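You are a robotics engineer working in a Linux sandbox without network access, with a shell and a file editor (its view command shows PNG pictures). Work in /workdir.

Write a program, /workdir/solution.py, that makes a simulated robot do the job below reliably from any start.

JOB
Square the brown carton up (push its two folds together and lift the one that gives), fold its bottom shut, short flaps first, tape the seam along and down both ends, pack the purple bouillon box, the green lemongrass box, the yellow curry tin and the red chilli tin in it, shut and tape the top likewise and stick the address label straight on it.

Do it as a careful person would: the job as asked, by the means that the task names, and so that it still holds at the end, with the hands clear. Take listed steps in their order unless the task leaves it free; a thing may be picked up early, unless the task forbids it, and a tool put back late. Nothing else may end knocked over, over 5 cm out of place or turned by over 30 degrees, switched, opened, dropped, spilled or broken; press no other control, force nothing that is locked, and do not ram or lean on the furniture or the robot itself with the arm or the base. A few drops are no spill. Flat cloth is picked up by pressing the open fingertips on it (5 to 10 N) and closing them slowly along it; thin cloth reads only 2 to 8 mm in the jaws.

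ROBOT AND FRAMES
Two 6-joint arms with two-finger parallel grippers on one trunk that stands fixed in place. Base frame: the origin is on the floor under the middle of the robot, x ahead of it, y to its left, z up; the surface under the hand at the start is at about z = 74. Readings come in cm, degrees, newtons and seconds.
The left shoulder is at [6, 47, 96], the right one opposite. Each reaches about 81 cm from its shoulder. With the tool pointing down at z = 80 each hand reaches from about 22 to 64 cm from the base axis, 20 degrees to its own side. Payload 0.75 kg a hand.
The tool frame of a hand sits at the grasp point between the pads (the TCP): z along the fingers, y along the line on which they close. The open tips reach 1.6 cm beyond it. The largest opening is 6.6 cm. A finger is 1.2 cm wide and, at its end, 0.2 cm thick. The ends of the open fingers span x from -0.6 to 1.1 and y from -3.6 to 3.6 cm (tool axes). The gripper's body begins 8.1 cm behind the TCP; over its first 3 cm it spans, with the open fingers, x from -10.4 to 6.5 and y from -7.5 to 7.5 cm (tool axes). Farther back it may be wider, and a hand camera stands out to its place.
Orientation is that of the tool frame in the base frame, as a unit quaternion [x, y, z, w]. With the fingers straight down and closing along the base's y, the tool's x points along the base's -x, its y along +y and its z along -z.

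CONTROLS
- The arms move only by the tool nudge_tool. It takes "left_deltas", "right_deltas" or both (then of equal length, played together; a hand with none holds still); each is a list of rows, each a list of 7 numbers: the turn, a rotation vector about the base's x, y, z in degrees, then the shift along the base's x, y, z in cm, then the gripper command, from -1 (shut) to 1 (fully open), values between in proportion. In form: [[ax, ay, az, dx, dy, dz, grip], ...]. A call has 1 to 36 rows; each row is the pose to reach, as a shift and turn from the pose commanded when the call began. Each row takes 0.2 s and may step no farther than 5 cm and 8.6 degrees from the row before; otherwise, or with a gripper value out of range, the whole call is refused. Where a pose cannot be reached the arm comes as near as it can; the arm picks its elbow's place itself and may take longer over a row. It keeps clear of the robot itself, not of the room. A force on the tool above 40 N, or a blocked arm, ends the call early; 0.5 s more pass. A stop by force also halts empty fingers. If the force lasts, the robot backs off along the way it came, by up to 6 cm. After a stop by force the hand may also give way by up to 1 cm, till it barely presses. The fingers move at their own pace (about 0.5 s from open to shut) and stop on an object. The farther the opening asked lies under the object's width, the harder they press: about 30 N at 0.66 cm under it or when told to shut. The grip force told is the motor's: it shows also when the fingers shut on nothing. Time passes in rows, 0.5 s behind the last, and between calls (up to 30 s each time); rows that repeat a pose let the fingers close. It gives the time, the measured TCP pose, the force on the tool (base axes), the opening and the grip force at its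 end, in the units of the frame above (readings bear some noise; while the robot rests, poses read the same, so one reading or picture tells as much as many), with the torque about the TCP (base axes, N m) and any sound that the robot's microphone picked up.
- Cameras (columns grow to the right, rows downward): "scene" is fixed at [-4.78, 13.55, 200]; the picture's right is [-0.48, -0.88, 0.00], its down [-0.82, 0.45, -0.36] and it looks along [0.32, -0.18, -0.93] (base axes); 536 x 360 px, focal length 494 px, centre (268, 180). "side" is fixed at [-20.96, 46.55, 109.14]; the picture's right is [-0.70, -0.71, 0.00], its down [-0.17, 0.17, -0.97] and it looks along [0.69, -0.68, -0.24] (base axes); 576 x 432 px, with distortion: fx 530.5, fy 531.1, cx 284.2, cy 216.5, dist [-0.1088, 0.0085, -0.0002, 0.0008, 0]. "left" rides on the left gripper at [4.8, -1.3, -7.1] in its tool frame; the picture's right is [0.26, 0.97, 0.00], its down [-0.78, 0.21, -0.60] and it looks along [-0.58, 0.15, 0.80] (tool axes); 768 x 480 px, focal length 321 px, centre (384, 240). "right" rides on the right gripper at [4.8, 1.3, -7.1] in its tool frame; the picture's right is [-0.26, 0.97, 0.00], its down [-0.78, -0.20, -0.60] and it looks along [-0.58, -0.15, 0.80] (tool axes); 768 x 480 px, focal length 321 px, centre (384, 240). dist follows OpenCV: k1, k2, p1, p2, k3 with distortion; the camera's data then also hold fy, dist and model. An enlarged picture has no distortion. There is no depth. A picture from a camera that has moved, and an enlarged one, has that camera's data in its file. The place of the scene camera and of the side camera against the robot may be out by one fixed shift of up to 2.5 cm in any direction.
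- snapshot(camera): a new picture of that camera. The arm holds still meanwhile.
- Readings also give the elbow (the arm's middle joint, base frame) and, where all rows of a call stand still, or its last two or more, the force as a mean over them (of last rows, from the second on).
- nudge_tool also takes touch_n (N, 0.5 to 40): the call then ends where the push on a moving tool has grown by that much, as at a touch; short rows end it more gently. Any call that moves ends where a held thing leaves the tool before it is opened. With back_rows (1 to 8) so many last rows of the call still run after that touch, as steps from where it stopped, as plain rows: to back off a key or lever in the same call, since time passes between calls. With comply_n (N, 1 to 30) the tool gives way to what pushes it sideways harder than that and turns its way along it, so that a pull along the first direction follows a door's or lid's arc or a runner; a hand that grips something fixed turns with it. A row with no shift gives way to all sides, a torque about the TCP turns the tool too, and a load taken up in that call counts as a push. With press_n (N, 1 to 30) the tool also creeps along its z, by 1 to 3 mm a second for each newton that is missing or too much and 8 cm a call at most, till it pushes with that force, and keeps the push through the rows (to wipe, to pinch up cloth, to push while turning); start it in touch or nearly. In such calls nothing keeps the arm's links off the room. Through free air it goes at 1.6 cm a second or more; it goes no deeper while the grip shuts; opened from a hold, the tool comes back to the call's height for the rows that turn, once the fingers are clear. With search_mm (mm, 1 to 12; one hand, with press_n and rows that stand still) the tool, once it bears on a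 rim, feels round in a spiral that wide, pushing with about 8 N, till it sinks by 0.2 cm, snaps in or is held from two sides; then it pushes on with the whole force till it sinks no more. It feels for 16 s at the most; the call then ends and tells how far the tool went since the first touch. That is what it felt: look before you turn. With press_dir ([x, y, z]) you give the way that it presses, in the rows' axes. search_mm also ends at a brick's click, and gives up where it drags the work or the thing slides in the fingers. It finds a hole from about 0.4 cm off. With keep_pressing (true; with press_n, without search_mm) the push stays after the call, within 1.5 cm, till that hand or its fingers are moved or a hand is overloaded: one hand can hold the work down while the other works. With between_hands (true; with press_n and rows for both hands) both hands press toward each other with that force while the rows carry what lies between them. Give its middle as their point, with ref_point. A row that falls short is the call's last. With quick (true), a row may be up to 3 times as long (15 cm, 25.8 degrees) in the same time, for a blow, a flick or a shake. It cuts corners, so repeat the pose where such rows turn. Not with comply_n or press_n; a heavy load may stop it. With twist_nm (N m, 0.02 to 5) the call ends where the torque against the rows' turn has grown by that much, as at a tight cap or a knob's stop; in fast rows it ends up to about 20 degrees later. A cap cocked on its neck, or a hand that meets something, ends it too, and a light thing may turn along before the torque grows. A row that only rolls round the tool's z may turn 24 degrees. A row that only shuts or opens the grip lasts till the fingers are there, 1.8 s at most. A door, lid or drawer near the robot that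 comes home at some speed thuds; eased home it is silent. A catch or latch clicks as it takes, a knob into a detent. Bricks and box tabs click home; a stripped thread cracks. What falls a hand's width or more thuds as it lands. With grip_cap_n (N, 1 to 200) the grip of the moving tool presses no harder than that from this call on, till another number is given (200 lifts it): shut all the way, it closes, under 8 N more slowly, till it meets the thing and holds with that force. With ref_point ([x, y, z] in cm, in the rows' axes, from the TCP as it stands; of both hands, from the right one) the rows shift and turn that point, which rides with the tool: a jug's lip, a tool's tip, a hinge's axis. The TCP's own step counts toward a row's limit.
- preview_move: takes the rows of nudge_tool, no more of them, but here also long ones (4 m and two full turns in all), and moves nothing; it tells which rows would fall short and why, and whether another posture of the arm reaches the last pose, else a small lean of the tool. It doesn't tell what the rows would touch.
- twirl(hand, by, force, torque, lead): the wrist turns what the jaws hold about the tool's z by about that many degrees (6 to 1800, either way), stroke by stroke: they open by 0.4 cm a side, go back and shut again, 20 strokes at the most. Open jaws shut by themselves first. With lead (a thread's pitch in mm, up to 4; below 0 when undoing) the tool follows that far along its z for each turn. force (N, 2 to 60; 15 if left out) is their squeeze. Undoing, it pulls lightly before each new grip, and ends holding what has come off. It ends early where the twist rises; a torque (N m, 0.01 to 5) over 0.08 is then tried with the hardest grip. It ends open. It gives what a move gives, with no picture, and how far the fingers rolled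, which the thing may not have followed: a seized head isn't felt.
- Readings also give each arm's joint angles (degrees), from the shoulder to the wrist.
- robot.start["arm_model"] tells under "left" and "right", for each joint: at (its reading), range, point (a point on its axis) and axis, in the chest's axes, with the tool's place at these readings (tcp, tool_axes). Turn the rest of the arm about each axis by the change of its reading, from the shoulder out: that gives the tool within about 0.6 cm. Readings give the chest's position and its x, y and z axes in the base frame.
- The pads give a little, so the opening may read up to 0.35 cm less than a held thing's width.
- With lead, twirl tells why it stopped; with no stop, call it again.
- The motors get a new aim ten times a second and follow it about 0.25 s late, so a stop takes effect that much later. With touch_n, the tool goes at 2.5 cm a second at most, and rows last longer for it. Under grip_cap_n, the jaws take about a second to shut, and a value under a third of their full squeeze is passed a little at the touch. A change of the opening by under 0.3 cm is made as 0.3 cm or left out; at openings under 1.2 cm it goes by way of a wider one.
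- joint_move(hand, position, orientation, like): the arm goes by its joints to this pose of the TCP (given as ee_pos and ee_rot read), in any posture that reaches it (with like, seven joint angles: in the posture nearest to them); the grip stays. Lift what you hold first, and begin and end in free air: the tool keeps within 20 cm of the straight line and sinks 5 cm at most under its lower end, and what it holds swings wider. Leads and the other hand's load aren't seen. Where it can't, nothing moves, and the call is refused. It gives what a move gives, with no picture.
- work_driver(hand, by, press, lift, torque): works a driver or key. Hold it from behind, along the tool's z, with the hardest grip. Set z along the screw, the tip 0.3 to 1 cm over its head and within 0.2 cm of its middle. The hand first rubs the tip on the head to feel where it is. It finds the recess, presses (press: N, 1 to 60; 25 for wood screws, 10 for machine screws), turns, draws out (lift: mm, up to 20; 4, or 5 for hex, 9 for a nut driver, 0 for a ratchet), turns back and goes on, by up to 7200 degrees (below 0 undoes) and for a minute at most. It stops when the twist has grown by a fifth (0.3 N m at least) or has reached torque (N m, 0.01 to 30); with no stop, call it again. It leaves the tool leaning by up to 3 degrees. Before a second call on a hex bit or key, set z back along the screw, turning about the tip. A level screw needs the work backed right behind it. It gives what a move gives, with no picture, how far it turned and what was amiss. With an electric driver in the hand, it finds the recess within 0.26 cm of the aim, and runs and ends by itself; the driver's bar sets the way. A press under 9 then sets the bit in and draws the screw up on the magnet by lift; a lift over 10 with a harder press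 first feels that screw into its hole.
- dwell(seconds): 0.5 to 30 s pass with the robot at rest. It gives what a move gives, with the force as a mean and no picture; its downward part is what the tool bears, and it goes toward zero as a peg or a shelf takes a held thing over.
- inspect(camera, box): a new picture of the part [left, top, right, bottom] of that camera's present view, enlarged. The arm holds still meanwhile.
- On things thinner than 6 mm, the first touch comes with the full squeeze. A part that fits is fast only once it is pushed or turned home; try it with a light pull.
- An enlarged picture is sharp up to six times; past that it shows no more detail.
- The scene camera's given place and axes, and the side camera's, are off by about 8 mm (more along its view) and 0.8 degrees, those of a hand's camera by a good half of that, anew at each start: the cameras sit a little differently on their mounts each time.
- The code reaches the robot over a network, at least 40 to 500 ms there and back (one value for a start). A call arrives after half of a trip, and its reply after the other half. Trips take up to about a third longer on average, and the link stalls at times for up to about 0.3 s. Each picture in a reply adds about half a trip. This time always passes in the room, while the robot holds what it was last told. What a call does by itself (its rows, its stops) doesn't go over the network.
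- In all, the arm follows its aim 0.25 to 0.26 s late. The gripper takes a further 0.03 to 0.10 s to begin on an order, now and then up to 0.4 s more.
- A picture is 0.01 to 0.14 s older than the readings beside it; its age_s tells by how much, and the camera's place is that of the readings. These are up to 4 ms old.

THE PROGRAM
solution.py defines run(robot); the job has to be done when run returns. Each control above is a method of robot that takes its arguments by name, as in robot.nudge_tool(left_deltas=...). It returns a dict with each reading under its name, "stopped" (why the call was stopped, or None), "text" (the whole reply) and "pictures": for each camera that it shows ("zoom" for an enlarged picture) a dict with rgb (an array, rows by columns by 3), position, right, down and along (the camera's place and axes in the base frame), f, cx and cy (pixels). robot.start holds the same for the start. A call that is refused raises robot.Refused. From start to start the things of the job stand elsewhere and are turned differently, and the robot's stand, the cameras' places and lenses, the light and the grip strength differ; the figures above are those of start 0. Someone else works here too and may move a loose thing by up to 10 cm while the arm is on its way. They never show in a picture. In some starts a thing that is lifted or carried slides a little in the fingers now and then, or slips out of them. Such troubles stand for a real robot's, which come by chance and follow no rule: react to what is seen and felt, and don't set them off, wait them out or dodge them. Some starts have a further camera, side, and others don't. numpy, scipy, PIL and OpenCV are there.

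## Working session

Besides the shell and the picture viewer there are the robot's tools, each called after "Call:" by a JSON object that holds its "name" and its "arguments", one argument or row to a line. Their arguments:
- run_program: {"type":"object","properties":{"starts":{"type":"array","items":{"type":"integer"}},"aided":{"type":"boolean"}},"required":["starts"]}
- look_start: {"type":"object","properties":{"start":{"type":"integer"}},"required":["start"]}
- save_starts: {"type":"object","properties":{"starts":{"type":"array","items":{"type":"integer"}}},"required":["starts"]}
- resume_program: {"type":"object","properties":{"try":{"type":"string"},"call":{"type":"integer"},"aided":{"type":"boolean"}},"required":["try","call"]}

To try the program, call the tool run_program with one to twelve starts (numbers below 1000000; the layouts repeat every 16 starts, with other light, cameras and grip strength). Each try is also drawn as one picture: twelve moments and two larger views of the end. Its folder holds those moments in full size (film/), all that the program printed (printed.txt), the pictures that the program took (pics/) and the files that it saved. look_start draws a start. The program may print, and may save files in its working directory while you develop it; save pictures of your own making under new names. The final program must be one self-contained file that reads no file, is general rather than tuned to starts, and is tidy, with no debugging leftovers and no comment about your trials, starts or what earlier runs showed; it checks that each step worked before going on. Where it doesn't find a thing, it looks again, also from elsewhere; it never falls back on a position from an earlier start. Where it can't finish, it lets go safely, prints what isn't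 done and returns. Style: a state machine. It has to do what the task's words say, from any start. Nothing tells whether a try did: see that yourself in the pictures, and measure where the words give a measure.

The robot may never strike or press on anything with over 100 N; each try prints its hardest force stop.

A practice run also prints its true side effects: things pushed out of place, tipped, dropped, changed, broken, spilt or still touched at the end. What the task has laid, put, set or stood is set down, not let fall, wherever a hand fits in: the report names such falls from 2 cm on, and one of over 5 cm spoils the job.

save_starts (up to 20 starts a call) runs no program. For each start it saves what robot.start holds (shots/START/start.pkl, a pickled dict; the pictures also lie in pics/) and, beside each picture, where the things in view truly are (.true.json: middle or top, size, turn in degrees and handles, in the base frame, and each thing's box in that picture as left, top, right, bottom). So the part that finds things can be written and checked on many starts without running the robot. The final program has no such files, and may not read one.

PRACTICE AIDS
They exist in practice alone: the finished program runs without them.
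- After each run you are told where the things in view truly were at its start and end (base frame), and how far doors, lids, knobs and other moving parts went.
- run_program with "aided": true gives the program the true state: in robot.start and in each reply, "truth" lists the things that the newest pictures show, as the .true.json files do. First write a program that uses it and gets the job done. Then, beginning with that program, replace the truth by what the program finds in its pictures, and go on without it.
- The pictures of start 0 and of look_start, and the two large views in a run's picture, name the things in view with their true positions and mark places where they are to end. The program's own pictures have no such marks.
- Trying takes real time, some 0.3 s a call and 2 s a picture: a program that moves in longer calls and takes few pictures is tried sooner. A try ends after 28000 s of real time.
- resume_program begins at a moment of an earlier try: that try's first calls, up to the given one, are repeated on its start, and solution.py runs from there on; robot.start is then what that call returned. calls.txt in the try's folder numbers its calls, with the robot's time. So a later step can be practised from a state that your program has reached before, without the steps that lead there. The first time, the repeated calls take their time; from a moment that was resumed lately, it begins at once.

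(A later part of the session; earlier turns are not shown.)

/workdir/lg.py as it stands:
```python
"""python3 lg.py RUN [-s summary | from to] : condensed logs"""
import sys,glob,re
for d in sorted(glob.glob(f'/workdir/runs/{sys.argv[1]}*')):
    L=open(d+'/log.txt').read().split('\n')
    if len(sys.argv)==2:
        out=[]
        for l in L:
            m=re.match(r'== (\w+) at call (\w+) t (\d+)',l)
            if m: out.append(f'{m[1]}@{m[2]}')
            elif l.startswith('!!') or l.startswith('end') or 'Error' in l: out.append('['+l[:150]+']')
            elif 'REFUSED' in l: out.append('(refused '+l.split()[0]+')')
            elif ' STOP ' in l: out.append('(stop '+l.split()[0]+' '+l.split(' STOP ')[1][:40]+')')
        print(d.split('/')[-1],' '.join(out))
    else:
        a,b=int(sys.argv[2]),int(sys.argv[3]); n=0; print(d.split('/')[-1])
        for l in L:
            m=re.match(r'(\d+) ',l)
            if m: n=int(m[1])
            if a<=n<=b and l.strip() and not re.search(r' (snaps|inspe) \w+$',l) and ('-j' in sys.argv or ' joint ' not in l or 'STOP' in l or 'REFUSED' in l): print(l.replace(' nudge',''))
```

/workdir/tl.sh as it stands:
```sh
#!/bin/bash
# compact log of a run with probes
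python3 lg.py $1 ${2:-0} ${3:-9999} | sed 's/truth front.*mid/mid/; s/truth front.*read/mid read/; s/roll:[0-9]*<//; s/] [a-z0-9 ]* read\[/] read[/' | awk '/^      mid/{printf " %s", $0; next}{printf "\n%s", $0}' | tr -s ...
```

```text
truly, at the start (base frame, cm): brown carton middle [42.7, -23.6, 74.2], turned -82.0 degrees; purple bouillon box middle [33.8, -0.9, 75.6], turned 157.0 degrees; brown carton inside top [38.3, -24.2, 81.8], turned -82.0 degrees; green lemongrass box middle [32.9, 10.7, 75.7], turned -48.0 degrees; yellow curry tin middle [44.5, -6.1, 75.9], turned -116.0 degrees; red chilli tin middle [52.9, 10.4, 75.8], turned -53.0 degrees; address label middle [61.4, 6.8, 81.5], turned -93.0 degrees; brown carton left bottom flap middle [33.8, -21.4, 74.8], turned to 0.0 degrees (shut 90.0, open 0.0); brown carton front bottom flap middle [33.9, -24.9, 74.2], turned to 0.0 degrees (shut 90.0, open 0.0); brown carton left wall middle [42.2, -20.1, 74.8], turned to 2.0 degrees (shut 90.0, open 0.0); brown carton left top flap middle [50.6, -18.9, 74.8], turned to 0.0 degrees (shut 90.0, open 0.0); brown carton front top flap middle [51.5, -22.3, 74.2], turned to 0.0 degrees (shut 90.0, open 0.0); brown carton back bottom flap middle [36.1, -39.7, 75.1], turned to 0.0 degrees (shut 90.0, open 0.0); brown carton back wall middle [44.9, -38.4, 75.1], turned to 178.0 degrees (shut 90.0, open 0.0); brown carton right bottom flap middle [37.0, -43.1, 74.4], turned to -0.0 degrees (shut 90.0, open 0.0); brown carton right wall middle [45.4, -41.9, 74.4], turned to 2.0 degrees (shut 90.0, open 0.0)
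truly, at the end (base frame, cm): brown carton middle [47.3, -8.7, 79.2], turned -44.0 degrees; purple bouillon box middle [45.4, -11.6, 76.3], turned -40.0 degrees; brown carton inside top [41.9, -14.2, 74.8], turned -44.0 degrees; green lemongrass box middle [39.8, -16.9, 76.4], turned 136.0 degrees; yellow curry tin middle [45.6, -11.2, 79.8], turned -160.0 degrees; red chilli tin middle [40.0, -16.9, 79.9], turned 67.0 degrees; address label middle [45.3, -12.7, 84.5], turned -134.0 degrees; wooden leg middle [41.1, -73.2, 78.0], turned -90.0 degrees; wooden leg middle [41.1, -78.8, 78.0], turned -90.0 degrees; wooden leg middle [41.1, -84.4, 78.0], turned -90.0 degrees; thumb nut middle [34.1, -82.5, 74.6], turned -90.0 degrees; wooden leg middle [41.1, -90.0, 78.0], turned -90.0 degrees; green dip pot middle [31.2, 47.2, 75.8], turned -90.0 degrees; snuffer lid middle [32.1, -90.4, 75.1], turned -90.0 degrees; steel drip dish middle [54.6, -73.5, 75.0], turned -90.0 degrees; red tape gun middle [55.1, -59.1, 76.9], turned 8.0 degrees
truly, parts that move: brown carton left bottom flap turns from 90 (shut) to 0 (open) degrees: 0 at the start, 0 to 155.2 on the way, 89.7 at the end; brown carton front bottom flap turns from 90 (shut) to 0 (open) degrees: 0 at the start, -1.5 to 90.3 on the way, 90 at the end; brown carton left wall turns from 90 (shut) to 0 (open) degrees: 2 at the start, 2 to 135 on the way, 87.5 at the end; brown carton left top flap turns from 90 (shut) to 0 (open) degrees: 0 at the start, 0 to 154.1 on the way, 92.3 at the end; brown carton front top flap turns from 90 (shut) to 0 (open) degrees: 0 at the start, -53.4 to 90.4 on the way, 90.4 at the end; brown carton back bottom flap turns from 90 (shut) to 0 (open) degrees: 0 at the start, -27.6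 to 90.4 on the way, 90 at the end; brown carton back wall turns from 90 (shut) to 0 (open) degrees: 178 at the start, 45 to 178 on the way, 92.5 at the end; brown carton right bottom flap turns from 90 (shut) to 0 (open) degrees: -0 at the start, -0.7 to 155.2 on the way, 89.7 at the end
The carton is packed, taped and labelled.

start 158: the program ran to its end; ended at 1167 s after 817 calls; force stops 0; side effects: none; picture: runs/147_start158/film.png
truly, at the start (base frame, cm): brown carton middle [45.7, -15.0, 74.2], turned -107.0 degrees; purple bouillon box middle [33.1, 17.8, 75.6], turned -164.0 degrees; brown carton inside top [41.4, -13.7, 81.8], turned -107.0 degrees; green lemongrass box middle [38.8, 5.1, 75.7], turned -9.0 degrees; yellow curry tin middle [50.1, 3.6, 75.9], turned 94.0 degrees; red chilli tin middle [54.8, 19.6, 75.8], turned -161.0 degrees; address label middle [59.1, 6.7, 81.5], turned -92.0 degrees; brown carton left bottom flap middle [38.6, -9.2, 74.8], turned to 0.0 degrees (shut 90.0, open 0.0); brown carton front bottom flap middle [37.2, -12.4, 74.2], turned to 0.0 degrees (shut 90.0, open 0.0); brown carton back bottom flap middle [32.9, -26.8, 75.1], turned to 0.0 degrees (shut 90.0, open 0.0); blue toothpick holder middle [31.2, 33.5, 76.9], turned -90.0 degrees; brown carton left wall middle [46.7, -11.6, 74.8], turned to 2.0 degrees (shut 90.0, open 0.0); brown carton back wall middle [41.4, -29.3, 75.1], turned to 178.0 degrees (shut 90.0, open 0.0); black pepper shaker middle [38.4, 36.5, 76.8], turned -90.0 degrees; brown carton left top flap middle [54.8, -14.0, 74.8], turned to 0.0 degrees (shut 90.0, open 0.0); small sherry glass middle [31.2, 40.5, 76.8], turned -90.0 degrees
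truly, at the end (base frame, cm): brown carton middle [46.8, -9.0, 79.2], turned -46.0 degrees; purple bouillon box middle [43.7, -12.0, 76.3], turned -43.0 degrees; brown carton inside top [41.3, -14.3, 74.8], turned -46.0 degrees; green lemongrass box middle [38.3, -16.6, 76.4], turned 135.0 degrees; yellow curry tin middle [44.6, -10.7, 79.8], turned 169.0 degrees; red chilli tin middle [39.0, -16.4, 79.9], turned -83.0 degrees; address label middle [44.1, -12.7, 84.5], turned -136.0 degrees; wooden leg middle [41.1, -68.8, 78.0], turned -90.0 degrees; wooden leg middle [41.1, -74.4, 78.0], turned -90.0 degrees; wooden leg middle [41.1, -63.2, 78.0], turned -90.0 degrees; wooden leg middle [41.1, -80.0, 78.0], turned -90.0 degrees; green dip pot middle [31.2, 57.2, 75.8], turned -90.0 degrees; thumb nut middle [34.1, -66.9, 74.6], turned -90.0 degrees; thumb nut middle [34.1, -72.5, 74.6], turned -90.0 degrees; thumb nut middle [34.1, -61.3, 74.6], turned -90.0 degrees; snuffer lid middle [32.1, -80.4, 75.1], turned -90.0 degrees
truly, parts that move: brown carton left bottom flap turns from 90 (shut) to 0 (open) degrees: 0 at the start, 0 to 151 on the way, 89.7 at the end; brown carton front bottom flap turns from 90 (shut) to 0 (open) degrees: 0 at the start, -1.5 to 90.3 on the way, 90 at the end; brown carton back bottom flap turns from 90 (shut) to 0 (open) degrees: 0 at the start, -25.7 to 90.5 on the way, 90 at the end; brown carton left wall turns from 90 (shut) to 0 (open) degrees: 2 at the start, 2 to 135 on the way, 87.5 at the end; brown carton back wall turns from 90 (shut) to 0 (open) degrees: 178 at the start, 45 to 178 on the way, 92.5 at the end; brown carton left top flap turns from 90 (shut) to 0 (open) degrees: 0 at the start, 0 to 139 on the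 way, 90 at the end; brown carton front top flap turns from 90 (shut) to 0 (open) degrees: 0 at the start, -53.8 to 90.4 on the way, 90.3 at the end; brown carton back top flap turns from 90 (shut) to 0 (open) degrees: 0 at the start, -53.5 to 90.3 on the way, 90.2 at the end
stand_up: the back flap is not between the fingers
The carton is packed, taped and labelled.

start 159: the program ran to its end; ended at 1055 s after 706 calls; force stops 0; side effects: none; picture: runs/147_start159/film.png
truly, at the start (base frame, cm): brown carton middle [45.5, -8.9, 74.2], turned -102.0 degrees; purple bouillon box middle [31.0, 7.4, 75.6], turned 2.0 degrees; brown carton inside top [41.2, -8.0, 81.8], turned -102.0 degrees; green lemongrass box middle [35.3, 17.6, 75.7], turned 170.0 degrees; yellow curry tin middle [47.6, 11.3, 75.9], turned 104.0 degrees; red chilli tin middle [47.9, 21.3, 75.8], turned 159.0 degrees; address label middle [58.3, 16.7, 81.5], turned -80.0 degrees; brown carton back bottom flap middle [33.8, -21.8, 75.1], turned to 0.0 degrees (shut 90.0, open 0.0); brown carton front bottom flap middle [36.8, -7.2, 74.2], turned to 0.0 degrees (shut 90.0, open 0.0); brown carton left bottom flap middle [37.9, -3.8, 74.8], turned to 0.0 degrees (shut 90.0, open 0.0); brown carton back wall middle [42.5, -23.6, 75.1], turned to 178.0 degrees (shut 90.0, open 0.0); blue toothpick holder middle [26.2, 33.5, 76.9], turned -90.0 degrees; black pepper shaker middle [33.4, 36.5, 76.8], turned -90.0 degrees; brown carton left wall middle [46.2, -5.5, 74.8], turned to 2.0 degrees (shut 90.0, open 0.0); brown carton back top flap middle [51.2, -25.4, 75.1], turned to 0.0 degrees (shut 90.0, open 0.0); small sherry glass middle [26.2, 40.5, 76.8], turned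 -90.0 degrees
truly, at the end (base frame, cm): brown carton middle [47.0, -7.9, 79.2], turned -42.0 degrees; purple bouillon box middle [45.3, -11.6, 76.3], turned -49.0 degrees; brown carton inside top [41.9, -13.7, 74.8], turned -42.0 degrees; green lemongrass box middle [40.2, -16.9, 76.4], turned 136.0 degrees; yellow curry tin middle [44.6, -10.3, 79.8], turned -115.0 degrees; red chilli tin middle [39.2, -16.3, 79.9], turned -121.0 degrees; address label middle [44.1, -11.7, 84.6], turned -132.0 degrees; wooden leg middle [36.1, -68.8, 78.0], turned -90.0 degrees; wooden leg middle [36.1, -74.4, 78.0], turned -90.0 degrees; wooden leg middle [36.1, -63.2, 78.0], turned -90.0 degrees; wooden leg middle [36.1, -80.0, 78.0], turned -90.0 degrees; thumb nut middle [35.6, -85.7, 74.6], turned -90.0 degrees; steel drip dish middle [49.6, -63.5, 75.0], turned -90.0 degrees; brass flame cover middle [28.1, -88.8, 74.9], turned -90.0 degrees; red tape gun middle [40.8, -48.5, 76.9], turned 5.0 degrees; black support ring middle [50.1, -79.5, 74.5], turned -90.0 degrees
truly, parts that move: brown carton back bottom flap turns from 90 (shut) to 0 (open) degrees: 0 at the start, -25.7 to 90.5 on the way, 90 at the end; brown carton front bottom flap turns from 90 (shut) to 0 (open) degrees: 0 at the start, -0.9 to 90.4 on the way, 90 at the end; brown carton left bottom flap turns from 90 (shut) to 0 (open) degrees: 0 at the start, 0 to 154 on the way, 89.7 at the end; brown carton back wall turns from 90 (shut) to 0 (open) degrees: 178 at the start, 45 to 178 on the way, 92.5 at the end; brown carton left wall turns from 90 (shut) to 0 (open) degrees: 2 at the start, 2 to 135 on the way, 87.5 at the end; brown carton back top flap turns from 90 (shut) to 0 (open) degrees: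 0 at the start, -53.6 to 90.4 on the way, 90.3 at the end; brown carton front top flap turns from 90 (shut) to 0 (open) degrees: 0 at the start, -53.3 to 90.4 on the way, 90.4 at the end; brown carton left top flap turns from 90 (shut) to 0 (open) degrees: 0 at the start, -0.1 to 153.9 on the way, 91.2 at the end
pack: the yellow curry tin is not where it was
The carton is packed, taped and labelled.
```

```bash
cd /workdir && ls runs | tail -15 && grep '^!!\|^==' runs/147_start150/log.txt | head -30 && grep '^!!\|^==' runs/147_start156/log.txt | tail -30; ls runs/147_start156 | head -80
```

```text
146_start147
146_start152
146_start168
147_start148
147_start149
147_start150
147_start151
147_start152
147_start153
147_start154
147_start155
147_start156
147_start157
147_start158
147_start159
== survey at call None t 0 cpu 1
== calibrate at call 2 t 5 cpu 1
== take_stock at call 65 t 98 cpu 5
== make_room at call 65 t 98 cpu 6
!! make_room: the red chilli tin is not where it was
== make_room at call 96 t 130 cpu 12
!! make_room: no free place for the goods
== make_room at call 107 t 139 cpu 14
!! make_room: no free place for the goods
== make_room at call 118 t 148 cpu 16
!! make_room: no free place for the goods
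== make_room at call 129 t 157 cpu 18
!! make_room: no free place for the goods
== make_room at call 140 t 165 cpu 20
!! make_room: no free place for the goods
!! Not done: square the carton, fold its bottom, tape its bottom, pack the goods, fold its top, tape its top, stick the label on.
== fetch_gun at call 281 t 460 cpu 17
== hang_gun at call 292 t 486 cpu 19
!! hang_gun: stopped in row 6 (right hand): the held thing left the tool; the commanded pose is now the measured one
== find_gun at call 308 t 510 cpu 19
== hold_shut at call 323 t 531 cpu 24
== fetch_gun at call 328 t 541 cpu 24
!! fetch_gun: did not find the tape gun
== find_gun at call 351 t 569 cpu 25
== hold_shut at call 366 t 591 cpu 31
== fetch_gun at call 371 t 601 cpu 31
!! fetch_gun: did not find the tape gun
== find_gun at call 394 t 629 cpu 32
== hold_shut at call 409 t 651 cpu 37
== fetch_gun at call 414 t 661 cpu 37
!! fetch_gun: did not find the tape gun
== find_gun at call 437 t 689 cpu 38
== hold_shut at call 452 t 711 cpu 44
== fetch_gun at call 457 t 721 cpu 44
!! fetch_gun: did not find the tape gun
== find_gun at call 480 t 749 cpu 45
== hold_shut at call 495 t 771 cpu 51
== fetch_gun at call 500 t 781 cpu 51
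!! fetch_gun: did not find the tape gun
== find_gun at call 523 t 809 cpu 52
== hold_shut at call 538 t 831 cpu 57
== fetch_gun at call 543 t 840 cpu 58
!! fetch_gun: did not find the tape gun
== find_gun at call 566 t 868 cpu 58
== hold_shut at call 581 t 891 cpu 64
!! Not done: tape its bottom, pack the goods, fold its top, tape its top, stick the label on, put the gun back.
box_220.pkl
box_221.pkl
box_225.pkl
box_233.pkl
box_243.pkl
box_247.pkl
box_262.pkl
box_271.pkl
box_277.pkl
box_283.pkl
box_324.pkl
box_330.pkl
box_367.pkl
box_373.pkl
box_410.pkl
box_416.pkl
box_453.pkl
box_459.pkl
box_496.pkl
box_502.pkl
box_539.pkl
box_545.pkl
box_582.pkl
box_588.pkl
calls.txt
f066_020_0.jpg
f068_021_0.jpg
f069_022_0.jpg
f070_023_0.jpg
f071_024_0.jpg
f072_025_0.jpg
f074_026_0.jpg
f076_027_0.jpg
f077_028_0.jpg
f078_029_0.jpg
f079_030_0.jpg
f080_031_0.jpg
f086_032_0.jpg
f094_trouble_scene.jpg
f095_trouble_left.jpg
f096_trouble_right.jpg
f103_033_0.jpg
f104_034_0.jpg
f105_035_0.jpg
f106_036_0.jpg
f107_037_0.jpg
f113_038_0.jpg
f129_039_0.jpg
f130_040_0.jpg
f131_041_0.jpg
f132_042_0.jpg
f133_043_0.jpg
f138_044_0.jpg
f151_045_0.jpg
f152_046_0.jpg
f153_047_0.jpg
f154_048_0.jpg
f155_049_0.jpg
f158_050_0.jpg
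f167_051_0.jpg
f169_052_0.jpg
f170_053_0.jpg
f171_054_0.jpg
f172_055_0.jpg
f173_056_0.jpg
f176_057_0.jpg
f183_058_0.jpg
f220_059_0.jpg
f221_060_0.jpg
f225_061_0.jpg
f225_061_1.jpg
f233_062_0.jpg
f233_062_1.jpg
f243_063_0.jpg
f243_063_1.jpg
f243_063_2.jpg
f247_064_0.jpg
f247_064_1.jpg
f262_065_0.jpg
f262_065_1.jpg
```

```bash
cd /workdir && cat tmp/g120.py; wc -l src/*.py; grep -n 'def ' src/p6_job.py
```

```text
from lib import *
job=load_job(sorted(glob.glob('runs/145_start120/job_8[3-9]*pack.pkl'))[0]); self=job; good=job.loose[0]
print(good.place,job.leeway,job.label.place,job.border,job.edge)
for arm in job.hands.arms:
    Ks=list(job.moving_grasps(good,arm,good.place)); print(arm.side,len(Ks))
    for K in Ks: print((good.pose@K)[:3,[0,2]].T.round(2).tolist())
arm=job.left
for kind in [(15, 0), (30, 0), (45,0), (-15, 0), (-28, 0)]:
  for side in good.sides(20):
    T=good.pose@good.grasp(side,*kind); path=[shifted(T,Z*6),T]
    reach=max(norm(T[:3, 3] - HAND * T[:3, 2] - arm.shoulder) for T in path); m,q=arm.plan(path)
    if reach<59.6 and m>4: print(kind,side,round(reach),round(m),[round(job.hands.room(arm,x,job.hands.blocks([good.name]),good.width+1.7),1) for x in arm.track(path,q)])
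places=job.free_places(good,job.box.blocks()); print(len(places),[p.tolist() for p in places if job.packable(good,p)])
   165 src/p1_geometry.py
   345 src/p2_arms.py
   276 src/p3_vision.py
   257 src/p4_things.py
   247 src/p5_bench.py
  1002 src/p6_job.py
  2292 total
18:    def __init__(self, robot):
23:    def run(self, state='survey'):
41:    def let_go(self):
43:        def clear(arm):
51:        def attempt(step, *args):
65:    def survey(self):
77:    def calibrate(self):
101:    def take_stock(self):
113:    def scoop_pose(T, v, z):
117:    def raising(T, table, *stages):
122:    def scoop_path(self, T):
125:    def holding_down(self, T, blocks):
135:    def sweep(self, place):
143:    def in_the_way(self, blocks):
146:    def scoop_place(self):
179:    def make_room(self):
209:    def stand_up(self):
256:    def square(self):
265:        def post(angle, off=0.0):
293:    def pinch_flap(self, arm, k, x, leans, goal=None, angles=()):
310:    def slide_box(self, goal):
321:    def carry_box(self, goal):
325:        def path(arm, lean, camera):
342:    def centre_box(self):
348:    def short_flaps(self):
414:    def long_flaps(self):
420:        def front(a, off=0.1):
424:        def back(p, roll, width):
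465:    def check_shut(self):
473:    def gun_lift(self, home):
486:    def fetch_gun(self):
493:        def worth(how):
511:    def hang_gun(self):
531:    def with_gun(self, x, z, lean, push=0.0):
537:    def lean_in_reach(self, x, z):
541:    def see_gun(self, swivels=(0, -3, 3)):
554:    def roll(self, *waypoints, borne=False, cm=0.6, deg=3):
561:    def hear(self, sound, otherwise):
565:    def dab(self, x, z, lean, push):
574:    def stick(self, x, levels, lean, pushes):
597:    def tape(self):
640:    def gun_bed(self):
644:    def lay_gun(self):
662:    def return_gun(self):
668:    def find_gun(self):
688:    def rescue_gun(self, gun):
694:        def approach(roll, x, twist, lean, camera):
699:        def path(flip, hold, short, skew, round_about):
712:        def free(way, *parts):
738:        def lower():
749:    def drag_gun(self, gun, toward):
773:    def check_tape(self):
792:    def hold_shut(self):
808:    def turn_over(self):
813:        def clasp(arm, middle, line, roll, pitch, press):
819:        def legs(way):
838:    def open_top(self):
862:    def packing_path(self, good, K, facing, roll):
873:    def pack(self):
888:        def worth(how):
914:    def floor_for(self, good):
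917:    def find_inside(self, good, arm, glance=False):
936:    def clear_of_box(self, path):
951:    def stick_label(self):
989:    def check_label(self):
1001:def run(robot):
```

```bash
cd /workdir && ls runs/147_start156/*trouble* ; ./tl.sh 147_start156 290 352 200 | head -70
```

```text
runs/147_start156/f094_trouble_scene.jpg
runs/147_start156/f095_trouble_left.jpg
runs/147_start156/f096_trouble_right.jpg
runs/147_start156/f300_trouble_scene.jpg
runs/147_start156/f301_trouble_left.jpg
runs/147_start156/f302_trouble_right.jpg
runs/147_start156/f344_trouble_scene.jpg
runs/147_start156/f345_trouble_left.jpg
runs/147_start156/f346_trouble_right.jpg
runs/147_start156/f387_trouble_scene.jpg
runs/147_start156/f388_trouble_left.jpg
runs/147_start156/f389_trouble_right.jpg
runs/147_start156/f430_trouble_scene.jpg
runs/147_start156/f431_trouble_left.jpg
runs/147_start156/f432_trouble_right.jpg
runs/147_start156/f473_trouble_scene.jpg
runs/147_start156/f474_trouble_left.jpg
runs/147_start156/f475_trouble_right.jpg
runs/147_start156/f516_trouble_scene.jpg
runs/147_start156/f517_trouble_left.jpg
runs/147_start156/f518_trouble_right.jpg
runs/147_start156/f559_trouble_scene.jpg
runs/147_start156/f560_trouble_left.jpg
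runs/147_start156/f561_trouble_right.jpg

147_start156
290 472s fetch_gun:1791 R2 tip[50.1 -55.2 75.4] lag[-0.1 0.1 0 ] a0 F[0 0 7] w2.20
291 480s fetch_gun:1797 R36 tip[44.2 -48.1 115.3] lag[-0.2 0.2 0.1] a1 F[12 -0 4] w2.16
292 486s fetch_gun:1797 R21 tip[54.2 -29 112.6] lag[0 0 0.5] a1 F[-0 -1 -1] w2.16
== hang_gun at call 292 t 486 cpu 19
293 488s hang_gun:1806 R7 tip[56.5 -26.9 111.7] lag[-0.1 0.1 0.7] a1 F[-9 -3 -8] w2.16
 fit 295_071 tape share 0.31 n 59 x[0.5 -0. 0.3 -0.7 23.6 0.8] sd 0.17 roll [55.3 -32.7 104.8] roller [48.2 -32.3 95.2] | gun [55.4, -30.1, 108.4] -125.0 t64
296 490s hang_gun:1812 R2 tip[56.5 -26.7 111.6] lag[-0 -0 0.8] a1 F[-6 -2 -6] w2.20
297 493s hang_gun:1813 R8 tip[54 -29.8 109.1] lag[-0.1 -0.1 0.6] a1 F[-1 -0 -3] w2.20
298 494s hang_gun:1814 R2 tip[54.1 -29.8 109 ] lag[-0.1 -0.1 0.6] a1 F[-3 -0 -5] w2.20
299 496s hang_gun:1806 R7 tip[56.4 -26.7 111.7] lag[-0 -0 0.7] a1 F[5 0 4] w0.00 | heard: thud STOP stopped in row 6 (right hand): the held thing left the tool; the commanded pose is now the measured 
 hang_gun:1806 move:330 move:446 play:427 mid[ 39.8 -14.6 86.6] b87 f85 l92 r96 sq87
!! hang_gun: stopped in row 6 (right hand): the held thing left the tool; the commanded pose is now the measured one
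303 499s clear:1336<let_go:1351 R2 tip[56.5 -26.7 111.8] lag[-0 0 -0.1] a0 F[0 1 -3] w2.48
304 501s clear:1336<let_go:1351 L2 tip[37.4 -13.4 95.5] lag[-0.3 0.4 -2.5] a2 F[0 -1 -4] w6.55
305 503s clear:1339<let_go:1351 L8 tip[35 -11.5 104.3] lag[-0.1 0.6 -2.7] a3 F[1 -2 -4] w6.55
== find_gun at call 308 t 510 cpu 19
 fit 310_072 red share 0.39 n 54 x[69.7 -41. 85.9] sd 0.08 | tin [41.8, 12.6, 75.8] 168.0 t0
 fit 311_073 red share 0.48 n 39 x[71.5 -40.6 90.1] sd 0.15 | tin [41.8, 12.6, 75.8] 168.0 t0
 fit 313_074 red share 0.38 n 53 x[69.6 -40.9 86.9] sd 0.09 | tin [41.8, 12.6, 75.8] 168.0 t0
 fit 314_075 red share 0.47 n 38 x[71.6 -40.5 90.1] sd 0.16 | tin [41.8, 12.6, 75.8] 168.0 t0
 fit 316_076 red share 0.22 n 25 x[68.4 -41. 83.2] sd 0.14 | tin [41.8, 12.6, 75.8] 168.0 t0
 fit 316_077 red share 0.43 n 21 x[63.8 -51.8 -151.8] sd 0.31 | tin [41.8, 12.6, 75.8] 168.0 t0
 fit 322_078 red share 0.20 n 22 x[69.7 -33.6 -128.8] sd 0.34 | tin [41.8, 12.6, 75.8] 168.0 t0
 fit 322_079 red share 0.07 n 3 x[80. -43.4 -29.9] sd 1.24 | tin [41.8, 12.6, 75.8] 168.0 t0
== hold_shut at call 323 t 531 cpu 24
 fit 324_080 card share 0.89 n 263 x[39.9 -15. -39.7 87. 90. 90. 87.8 90. 3.1 0.4 2.9 1.8] sd 0.04
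 truth front[34.6 -20.4 86.6] yaw -39.0 tilt 90 
325 533s hold_shut:2089 L1 tip[33.6 69.6 105.4] lag[0.1 -0 -0 ] a0 F[1 1 -3] w6.55
328 541s hold_shut:2091 L14 tip[35.6 -11.9 92.5] lag[-0.6 0.9 -3.3] a4 F[2 -6 20] w6.55
 fit 330_081 card share 0.91 n 435 x[39.9 -14.9 -39.9 87.3 90. 90. 90. 90. 2.8 0.1 2.9 2.2] sd 0.04 mid[39.8 -14.6 86.6] b90 f90 l92 r96 sq87
== fetch_gun at call 328 t 541 cpu 24
 fit 332_082 red share 0.36 n 51 x[69.7 -41. 85.8] sd 0.08 | tin [41.8, 12.6, 75.8] 168.0 t0
 fit 334_083 red share 0.36 n 51 x[69.7 -41. 86. ] sd 0.08 | tin [41.8, 12.6, 75.8] 168.0 t0
 fit 342_084 red share 0.24 n 29 x[68.5 -40.9 85.8] sd 0.14 | tin [41.8, 12.6, 75.8] 168.0 t0
 fetch_gun:1779 locate:1109 mid[ 39.8 -14.6 86.6] b90 f90 l92 r96 sq87
!! fetch_gun: did not find the tape gun
347 561s clear:1336<let_go:1351 R2 tip[32.6 -69.7 104.7] lag[0.1 -0 0 ] a0 F[2 -0 -2] w5.00
348 562s clear:1336<let_go:1351 L2 tip[35.7 -12.2 93 ] lag[-0.1 0.3 -0.6] a1 F[-2 6 5] w6.59
349 564s clear:1339<let_go:1351 L8 tip[33.4 -9.9 101.2] lag[-0.1 -0.1 -0.1] a0 F[0 -2 -4] w6.55
== find_gun at call 351 t 569 cpu 25
```

```bash
cd /workdir && sed -n 1,64p src/p6_job.py; sed -n 465,560p src/p6_job.py; sed -n 636,807p src/p6_job.py
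```

```text
# ------------------------------------------------------------------- the job

TASKS = ('square the carton', 'fold its bottom', 'tape its bottom', 'pack the goods', 'fold its top', 'tape its top', 'stick the label on')
PINCH_U, SCOOP_TILT, SCOOP_DEPTH, TUBE, BENT, FLAP_LOAD = 13.0, 50, 2.3, 25.2, 7, 6.8
GUN_ANGLE, RESCUES, PATIENCE = 41, 6, 22
CLASP = V(11.35 - 3.3 * sind(40), 3.3 * cosd(40) - 7.85, 0)


class Job(Bench):
    """Each state is a method that does one step, checks it and names the next state."""

    # Where to go on after trouble in a state, if not in the same one.
    AFTER_TROUBLE = dict(calibrate='survey', stand_up='make_room', square='make_room', long_flaps='short_flaps',
                         fetch_gun='find_gun', hang_gun='find_gun', tape='find_gun', return_gun='find_gun', check_tape='hold_shut')

    def __init__(self, robot):
        super().__init__(robot)
        self.done, self.depth, self.gun_home, self.gun_grip, self.sag = 0, None, None, None, None
        self.taped, self.rescues = False, 0

    def run(self, state='survey'):
        effort = {}
        while state:
            stage = state, self.done, len(self.packed)
            effort[stage] = effort.get(stage, 0) + 1
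            if effort[stage] > PATIENCE:
                self.let_go()
                break
            try:
                state = getattr(self, state)()
            except (Trouble, self.hands.robot.Refused) as trouble:
                print(f'{state}: {trouble}')
                effort[stage] += 3
                self.let_go()
                state = self.AFTER_TROUBLE.get(state, state)
        left_over = TASKS[self.done:] + ('put the gun back',) * (self.gun_home is not None)
        print(f'Not done: {", ".join(left_over)}.' if left_over else 'The carton is packed, taped and labelled.')

    def let_go(self):
        """Put down what is held, open the hands and take them away; each part is tried whatever the others do."""
        def clear(arm):
            arm.held = np.zeros((0, 3))
            arm.goal = arm.pose
            arm.grip(min(OPEN, arm.width + 2.5), grip_cap_n=200)
            if self.hands.room(arm, arm.q) < 3 or arm.tip[2] < TABLE + 15:
                back = shifted(arm.goal, -4 * arm.goal[:3, 2])
                arm.move([back, shifted(back, Z * 6)], cm=1.5, loaded=True)

        def attempt(step, *args):
            try:
                step(*args)
            except (Trouble, self.hands.robot.Refused) as trouble:
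                print(f'while letting go: {trouble}')
        put_back, self.put_back = self.put_back, None
        for _ in range(2):
            if put_back and any(arm.jaws == 0 and arm.width > 1.4 for arm in self.hands.arms):
                attempt(put_back)
        for step, arm in product((clear, self.park), (self.right, self.left)):
            attempt(step, arm)

    # Looking round

    def check_shut(self):
        """The left hand, which presses on both flaps, must have come to rest astride the seam at the height of shut flaps."""
        if abs(self.left.tip[2] - TABLE - self.box.top - 0.2) > 1 or abs(self.left.lag @ self.box.pose[:3, 1]) > 1.5:
            raise Trouble('the long flaps are not shut')
        self.box.flaps[:], self.box.known = 90, {FRONT, RIGHT, BACK, LEFT}

    # Taping

    def gun_lift(self, home):
        """From the grip on the lying gun's handle: up, half round so that the camera is below, and tilted out."""
        arm, box = self.right, self.box
        grip, R = home[:3, 3], aim(-Z, home[:3, 0])
        aside = at(box.pose, (19, -3, box.top + 22))
        first, last = bearing(grip - arm.shoulder), bearing(aside - arm.shoulder)
        above = lambda t: arm.shoulder + heading(first + t * (last - first)) * 38 + Z * 21
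        path = [pose(R, grip + (above(0) - grip) * (1 - cosd(a), 1 - cosd(a), sind(a))) for a in (20, 40, 60, 90)]
        path[0][:3, :3] = home[:3, :3]
        total = (box.state[2] - 90 - bearing(R[:, 0])) % 360 - 360 * (wrap(bearing(R[:, 0]) - first) < 0)
        path += [pose(turn(Z, total * k / 4) @ R, above(k / 8)) for k in range(1, 5)]
        return path + [pose(box.pose[:3, :3] @ aim(tilt(Y, 55), -Y), aside)]

    def fetch_gun(self):
        """Lift the gun by its handle, so that it hangs nose down. Next to the carton the hand leans away from it."""
        arm, gun, self.taped = self.right, self.gun, False
        self.locate([gun], [arm])
        grip = lambda twist, roll: gun.pose @ pose(turn(X, roll) @ aim(-Z, heading(twist)), HANDLE + Z * (GUN_LEVEL + 0.1))
        path = lambda how: [shifted(grip(*how), Z * 9), grip(*how)] + self.gun_lift(grip(*how))

        def worth(how):
            room = distance(self.box.blocks(), np.vstack([at(T, arm.shapes[-1]) for T in path(how)[:2]])).min()
            return min(arm.plan(path(how))[0], 4) + 6 * min(room, 1.3) - norm(how) / 10
        how = max(product(range(-18, 17, 2), range(0, 19, 6)), key=worth)
        arm.grip(OPEN, hold=0)
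        arm.goto(path(how))
        self.sight(gun, arm)
        arm.move(grip(*how), cm=1.5)
        arm.grip(0, grip_cap_n=200)
        if not 1.4 < arm.width < 3:
            raise Trouble('missed the gun\'s handle')
        if self.gun_home is None:
            self.gun_home = grip(*how)
        self.gun_grip, self.put_back = pose(aim(V(cosd(GUN_ANGLE), 0, -sind(GUN_ANGLE)), X), HANDLE - Z * 0.4), self.lay_gun
        arm.move(path(how)[2:], deg=8, loaded=True, carrying=True)
        del self.hands.obstacles[gun.name]
        return 'hang_gun'

    def hang_gun(self):
        """Measure how the gun hangs; in a lighter grip, swivel it to the angle at which the arm reaches both ends of the carton."""
        arm, wrist = self.right, pose(p=-HAND * Z)
        show = self.with_gun(17, 2.5, 3)
        for swivels in range(3):
            arm.move(show, cm=2.5, deg=4, hold=3, loaded=True, carrying=True)
            if not self.see_gun(range(-30, 57, 2)):
                raise Trouble('cannot see how the gun hangs')
            miss = np.degrees(np.arccos(self.gun_grip[0, 2])) - GUN_ANGLE
            if abs(miss) < 5 or swivels == 2:
                break
            arm.grip(0, grip_cap_n=6)
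            arm.move(show @ wrist @ pose(turn(Y, 15 * np.sign(miss) - 2)) @ inv(wrist), deg=3, hold=3, loaded=True, carrying=True)
            arm.grip(0, grip_cap_n=200)
            self.gun_grip = self.gun_grip @ pose(turn(Y, miss))
        self.sag = np.zeros(3)
        self.roll((17, 2.5, 3), cm=1.5)
        self.see_gun()
        return 'tape'

    def with_gun(self, x, z, lean, push=0.0):
        """Tool pose that sets the roller at x and z and has it push along the seam; arm, wrist and pads give under that."""
        T = gun_pose(x, z, lean) @ self.gun_grip
        moment = push * (T[2, 3] - z) + 1.6 * (x - T[0, 3])
        return self.box.pose @ pose(turn(Y, -0.06 * moment) @ T[:3, :3], T[:3, 3] + V(0.39 * push, 0.14 * abs(push), self.box.top))

    def lean_in_reach(self, x, z):
        """The gun's lean beyond the left wall. The elbow must stay bent, as a straight arm reads its friction as a great force."""
        return next((lean for lean in range(58, 49, -1) if self.right.postures(self.with_gun(x, z, lean))[0][2] > 47), 49)

    def see_gun(self, swivels=(0, -3, 3)):
        """Fit the gun's pose in the hand, starting from the likeliest of some turns about the line between the pads; tells whether it is seen."""
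        tool, G = self.right.pose, inv(self.gun_grip)
        views = [self.eyes.hand(self.left), self.eyes.scene(at(tool @ G, GUN_TAPE), 8)]
        model = lambda x: at(tool @ nudged(x, np.zeros(3)) @ G, GUN_TAPE)
        start = likeliest(views, 'tape', model, [V(0, 0, 0, 0, a, 0) for a in sorted(swivels, key=abs)])
        fit = Fit(views, 'tape', model, start, (0.4, 0.3, 0.4, 1.5, 3, 1.5), 16)
        seen = fit.share > 0.17 and fit.count > 20
        if seen:
            self.gun_grip = inv(nudged(fit.x, np.zeros(3)) @ G)
            self.right.held = at(inv(self.gun_grip), GUN_TAPE.reshape(-1, 3)[::3])
        return seen

    def roll(self, *waypoints, borne=False, cm=0.6, deg=3):
        """Move the roller through places given as for with_gun; unless the carton bears it, note how far it trails."""
        arm, roller = self.right, at(inv(self.gun_grip), ROLLER)
        arm.move([shifted(self.with_gun(*w), self.sag) for w in waypoints], cm=cm, deg=deg, loaded=True, carrying=True)
        if not borne:
            self.sag = at(arm.goal, roller) - at(arm.pose, roller)

            raise Trouble('the tape does not stick to the left wall')
        return 'return_gun'

    @property
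    def gun_bed(self):
        """The pose in which the gun lay when it was taken."""
        return on_table(*place_of(self.gun_home @ pose(np.diag([1, -1, -1]), HANDLE * (-1, 1, 0))))

    def lay_gun(self):
        """Set the gun's nose on the table where it lay, and lower the handle."""
        arm, home = self.right, self.gun_home
        if arm.width < 1.4:
            raise Trouble('the gun has slipped from the hand')
        x = at(inv(self.box.pose), at(arm.pose @ inv(self.gun_grip), ROLLER))[0]
        out = min(4, 46 - norm((home[:3, 3] - arm.shoulder)[:2]))
        lay = [shifted(home, home[:3, 0] * s + Z * (z - 3)) for s, z in
               ((out, 26), (out, 19.5), (out - 3.4, 16.3), (out - 6.5, 12), ((out - 6.5) / 2, 7.3), (0, 3.2))]
        over = [(-15, 2.5, 42)] * int(x < -12) + [(max(x, -11), 4, 25 * (x < 0)), (max(x, 0), 4, 0), (14, 4, 0)]
        arm.move([self.with_gun(*w) for w in over] + self.gun_lift(home)[-2:2:-1] + lay[:1], deg=8, loaded=True, carrying=True)
        arm.move(lay[1:], cm=1.5, loaded=True, carrying=True)
        arm.held = np.zeros((0, 3))
        arm.grip(OPEN)
        arm.shift(Z * 11, loaded=True)
        self.gun.place = place_of(self.gun_bed)
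        self.note(self.gun)

    def return_gun(self):
        self.park(self.left)
        self.put_back = None
        self.lay_gun()
        return 'find_gun'

    def find_gun(self):
        """Check that the gun is back in its place; if it has fallen, see where and how it lies, and rescue it."""
        self.park(self.left, self.right)
        guns = [Gun(roll, (20, 78, -68, -2), range(-180, 180, 4)) for roll in (0, 180, -90)]
        for view in self.views(guns[0].region, [self.right]) if self.gun_home is not None else ():
            lying = max(guns[:2], key=lambda gun: gun.match(view))
            found = [gun for gun in (lying, guns[2]) if self.confirm(gun, view, gun.seek(view))]
            if not found:
                continue
            gun = max(found, key=lambda gun: gun.share - gun.least)
            self.note(gun)
            if gun.roll == 0 and (gap(gun.pose, self.gun_bed) < (3.5, 15)).all():
                self.gun.place, self.gun_home, self.rescues = gun.place, None, 0
            elif self.rescues < RESCUES:
                self.rescues += 1
                self.rescue_gun(gun)
                return 'find_gun'
            break
        return 'check_tape' if self.taped else 'hold_shut'

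    def rescue_gun(self, gun):
        """Lift the gun by the end of its handle, so that it hangs, and lay it in its place: with its hub up if the arm can turn it so,
        else the other way up for a second go. If it stood on its edge, tip it over there."""
        arm, bed = self.right, self.gun_bed
        high = arm.shoulder + unit((bed[:3, 3] - arm.shoulder) * (1, 1, 0)) * 38 + Z * 21

        def approach(roll, x, twist, lean, camera):
            p = at(gun.rest, V(x, HANDLE[1], 0))
            grip = gun.pose @ pose(turn(X, roll) @ aim(tilt(X, lean), camera * heading(twist)), V(*p[:2], max(p[2], 2.5)))
            return [grip @ pose(p=-7 * Z), grip]

        def path(flip, hold, short, skew, round_about):
            (over, grip), x, camera = approach(*hold), hold[1], hold[-1]
            nose = lambda a, z: V(15.4 - short * a / 72, HANDLE[1], z)
            lay = [bed @ pose(turn(Z, skew)) @ pose(aim(tilt(X, b), camera * flip * X), nose(a, z) + turn(Y, a) @ V(x - 15.4, 0, GUN_LEVEL))
                   for a, z, b in ((72, 5, 35), (72, 0, 35), (55, 0, 25), (38, 0, 10), (20, 0, 0), (0, 0.2, -10))]
            if gun.standing:
                lay[-1] = pose(turn(bed[:3, 0], 45 * flip) @ lay[-1][:3, :3], lay[-1][:3, 3] + Z * 1.5)
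            R, p, yaw = grip[:3, :3], grip[:3, 3], wrap(bearing(lay[0][:3, 1]) - bearing(grip[:3, 1]))
            yaw -= 360 * np.sign(yaw) * round_about
            lift = [pose(R, p + (high - p) * (1 - cosd(a), 1 - cosd(a), sind(a))) for a in (20, 40, 60)]
            swing = [pose(turn(Z, yaw * t) @ aim(-Z, R[:, 0]), high) for t in np.linspace(0, 1, 7)]
            return [over, grip] + lift + swing + lay

        def free(way, *parts):
            """The hand may go farther to the side of the table than elsewhere, as far as the gun's own place was free."""
            blocks, hand = self.hands.blocks([gun.name]) + list(parts), np.vstack([at(T, arm.shapes[5]) for T in way])
            return (distance(blocks + FURNITURE[:2] + arm.base, hand).min() > 0.35
                    and self.hands.allows(arm, way, blocks, 5, min(-2.5, bed[1, 3] - 8 + SIDE)))
        self.see_box()
        holds = product((0, 20, -20, 40, -40), (-13.3, -11, -8.5), (0, 14, -14), (0, 20, -20, 40, -40, 55), (1, -1))
        untried = lambda grip: not any((gap(grip, F) < (3, 25)).all() for _, F in self.failed)
        holds = [hold for hold in holds if untried(approach(*hold)[1]) and free(approach(*hold), *gun.blocks()[1:])]
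        plans = product((-1, 1) if gun.roll == 180 else (1, -1), holds[:40], (0, 8), (0, 9, -9), (0, 1))
        hangs_well = lambda flip, hold, *_: flip > 0 or hold[1] < -12
        how = next((how for how in plans if hangs_well(*how) and free(path(*how))), None)
        if how is None:
            self.drag_gun(gun, high)
            return
        arm.grip(5, hold=0)
        arm.goto(path(*how))
        self.sight(gun, arm)
        way = path(*how)
        self.failed.append((arm, way[1]))
        arm.move(way[:2], cm=1.5)
        arm.grip(0, grip_cap_n=200)
        if not 1.4 < arm.width < 3.8:
            raise Trouble('missed the gun\'s handle')
        self.failed.clear()

        def lower():
            arm.move(way[-6:], cm=1.5, loaded=True, carrying=True)
            arm.grip(5)
        self.put_back = lower
        arm.move(way[2:-5], cm=2, loaded=True, carrying=True)
        self.put_back = None
        lower()
        arm.shift(Z * 11, loaded=True)
        self.gun.place = place_of(bed)
        self.note(self.gun)

    def drag_gun(self, gun, toward):
        """Bring a handle that cannot be got at nearer to a point: the fingertips press on the roll of a lying gun and push that of a standing one."""
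        arm, blocks = self.right, self.hands.blocks([gun.name])
        tape, tail = at(gun.pose @ gun.rest, GUN_TAPE), at(gun.pose, (-13, HANDLE[1], 0))
        room = lambda d: min(1.5, distance(blocks + FURNITURE[1:] + arm.base, np.vstack([gun.points, *tape]) + d).min())
        pull = max((heading(a) * cm for a in range(0, 360, 20) for cm in (7, 11)),
                   key=lambda d: 2 * (room(d / 2) + room(d)) - norm((tail + d - toward)[:2]))
        top = V(*tape[0].mean(0)[:2], tape[0][:, 2].max()) - gun.standing * (5 * unit(pull) + 2 * Z)
        poses = [tip_pose(aim(tilt((top - arm.shoulder) * (1, 1, 0), lean), heading(gun.place[2] + a)), top)
                 for lean in (10, 25, 40, -10) for a in (90, 270, 0, 180)]
        paths = [[shifted(T, d) for d in (Z * 7, Z * (0.4 if gun.standing else 1.5), pull)] for T in poses]
        path = next((path for path in paths if self.hands.allows(arm, path, blocks, 3, -3.5)), None)
        if path is None:
            raise Trouble('no way to get at the fallen gun')
        arm.grip(3, hold=0)
        arm.goto(path)
        arm.move(path[1], cm=1.5)
        if not gun.standing:
            arm.feel(-Z, 4)
        arm.move([shifted(arm.goal, d - Z * 0.4) for d in (0, pull)], cm=1, loaded=True)
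        arm.shift(Z * 9, loaded=True)
        gun.place[:2] += pull[:2]
        self.note(gun)

    def check_tape(self):
        box = self.box
        self.see_box()
        self.centre_box()
        seam = at(box.pose, [(x, y, box.top) for x in np.arange(-10.5, 11, 0.5) for y in (-0.7, 0.7)])
        aside = box.pose[:3, 1] * 4.7
        views, ends = [self.eyes.scene(box.points)], []
        self.hands.move({}, {arm: OPEN for arm in self.hands.arms}, hold=0)
        for arm in self.hands.arms:
            end = at(box.pose, [(-11.35 * arm.sign, y, box.top - z) for z in (0.8, 1.6, 2.4, 3.2) for y in (-0.7, 0.7)])
            sides = [box.pose[:3, :3] @ V(-x * arm.sign, y, 14) for x in (11, 16) for y in (-6, 0, 6)]
            views.append(self.peek(arm, end.mean(0), sides))
            ends.append(coverage(views[-1], end, aside))
            self.park(arm)
        if max(coverage(view, seam, aside) for view in views) < 0.93 or min(ends) < 0.85:
            raise Trouble('the tape does not cover the seam and both ends')
        self.done = 6 if box.upright else 3
        return 'stick_label' if box.upright else 'turn_over'

    def hold_shut(self):
        """After trouble with the shutting or the taping: press the long flaps down again."""
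        box, left = self.box, self.left
        box.known = {LEFT, RIGHT}
        self.see_box()
        self.centre_box()
        press = lambda x, z: box.pose @ tip_pose(aim(tilt(X, 45), -X), V(x, 0, box.top + z))
        left.grip(OPEN, hold=0)
        left.goto([press(-5, 8), press(-6.3, -3)])
        left.move([press(-5, 0.5), press(-6.3, -3)], cm=1, hold=3, loaded=True)
        self.check_shut()
        self.see_box(left)
        return 'fetch_gun'

    # Turning over and packing
```

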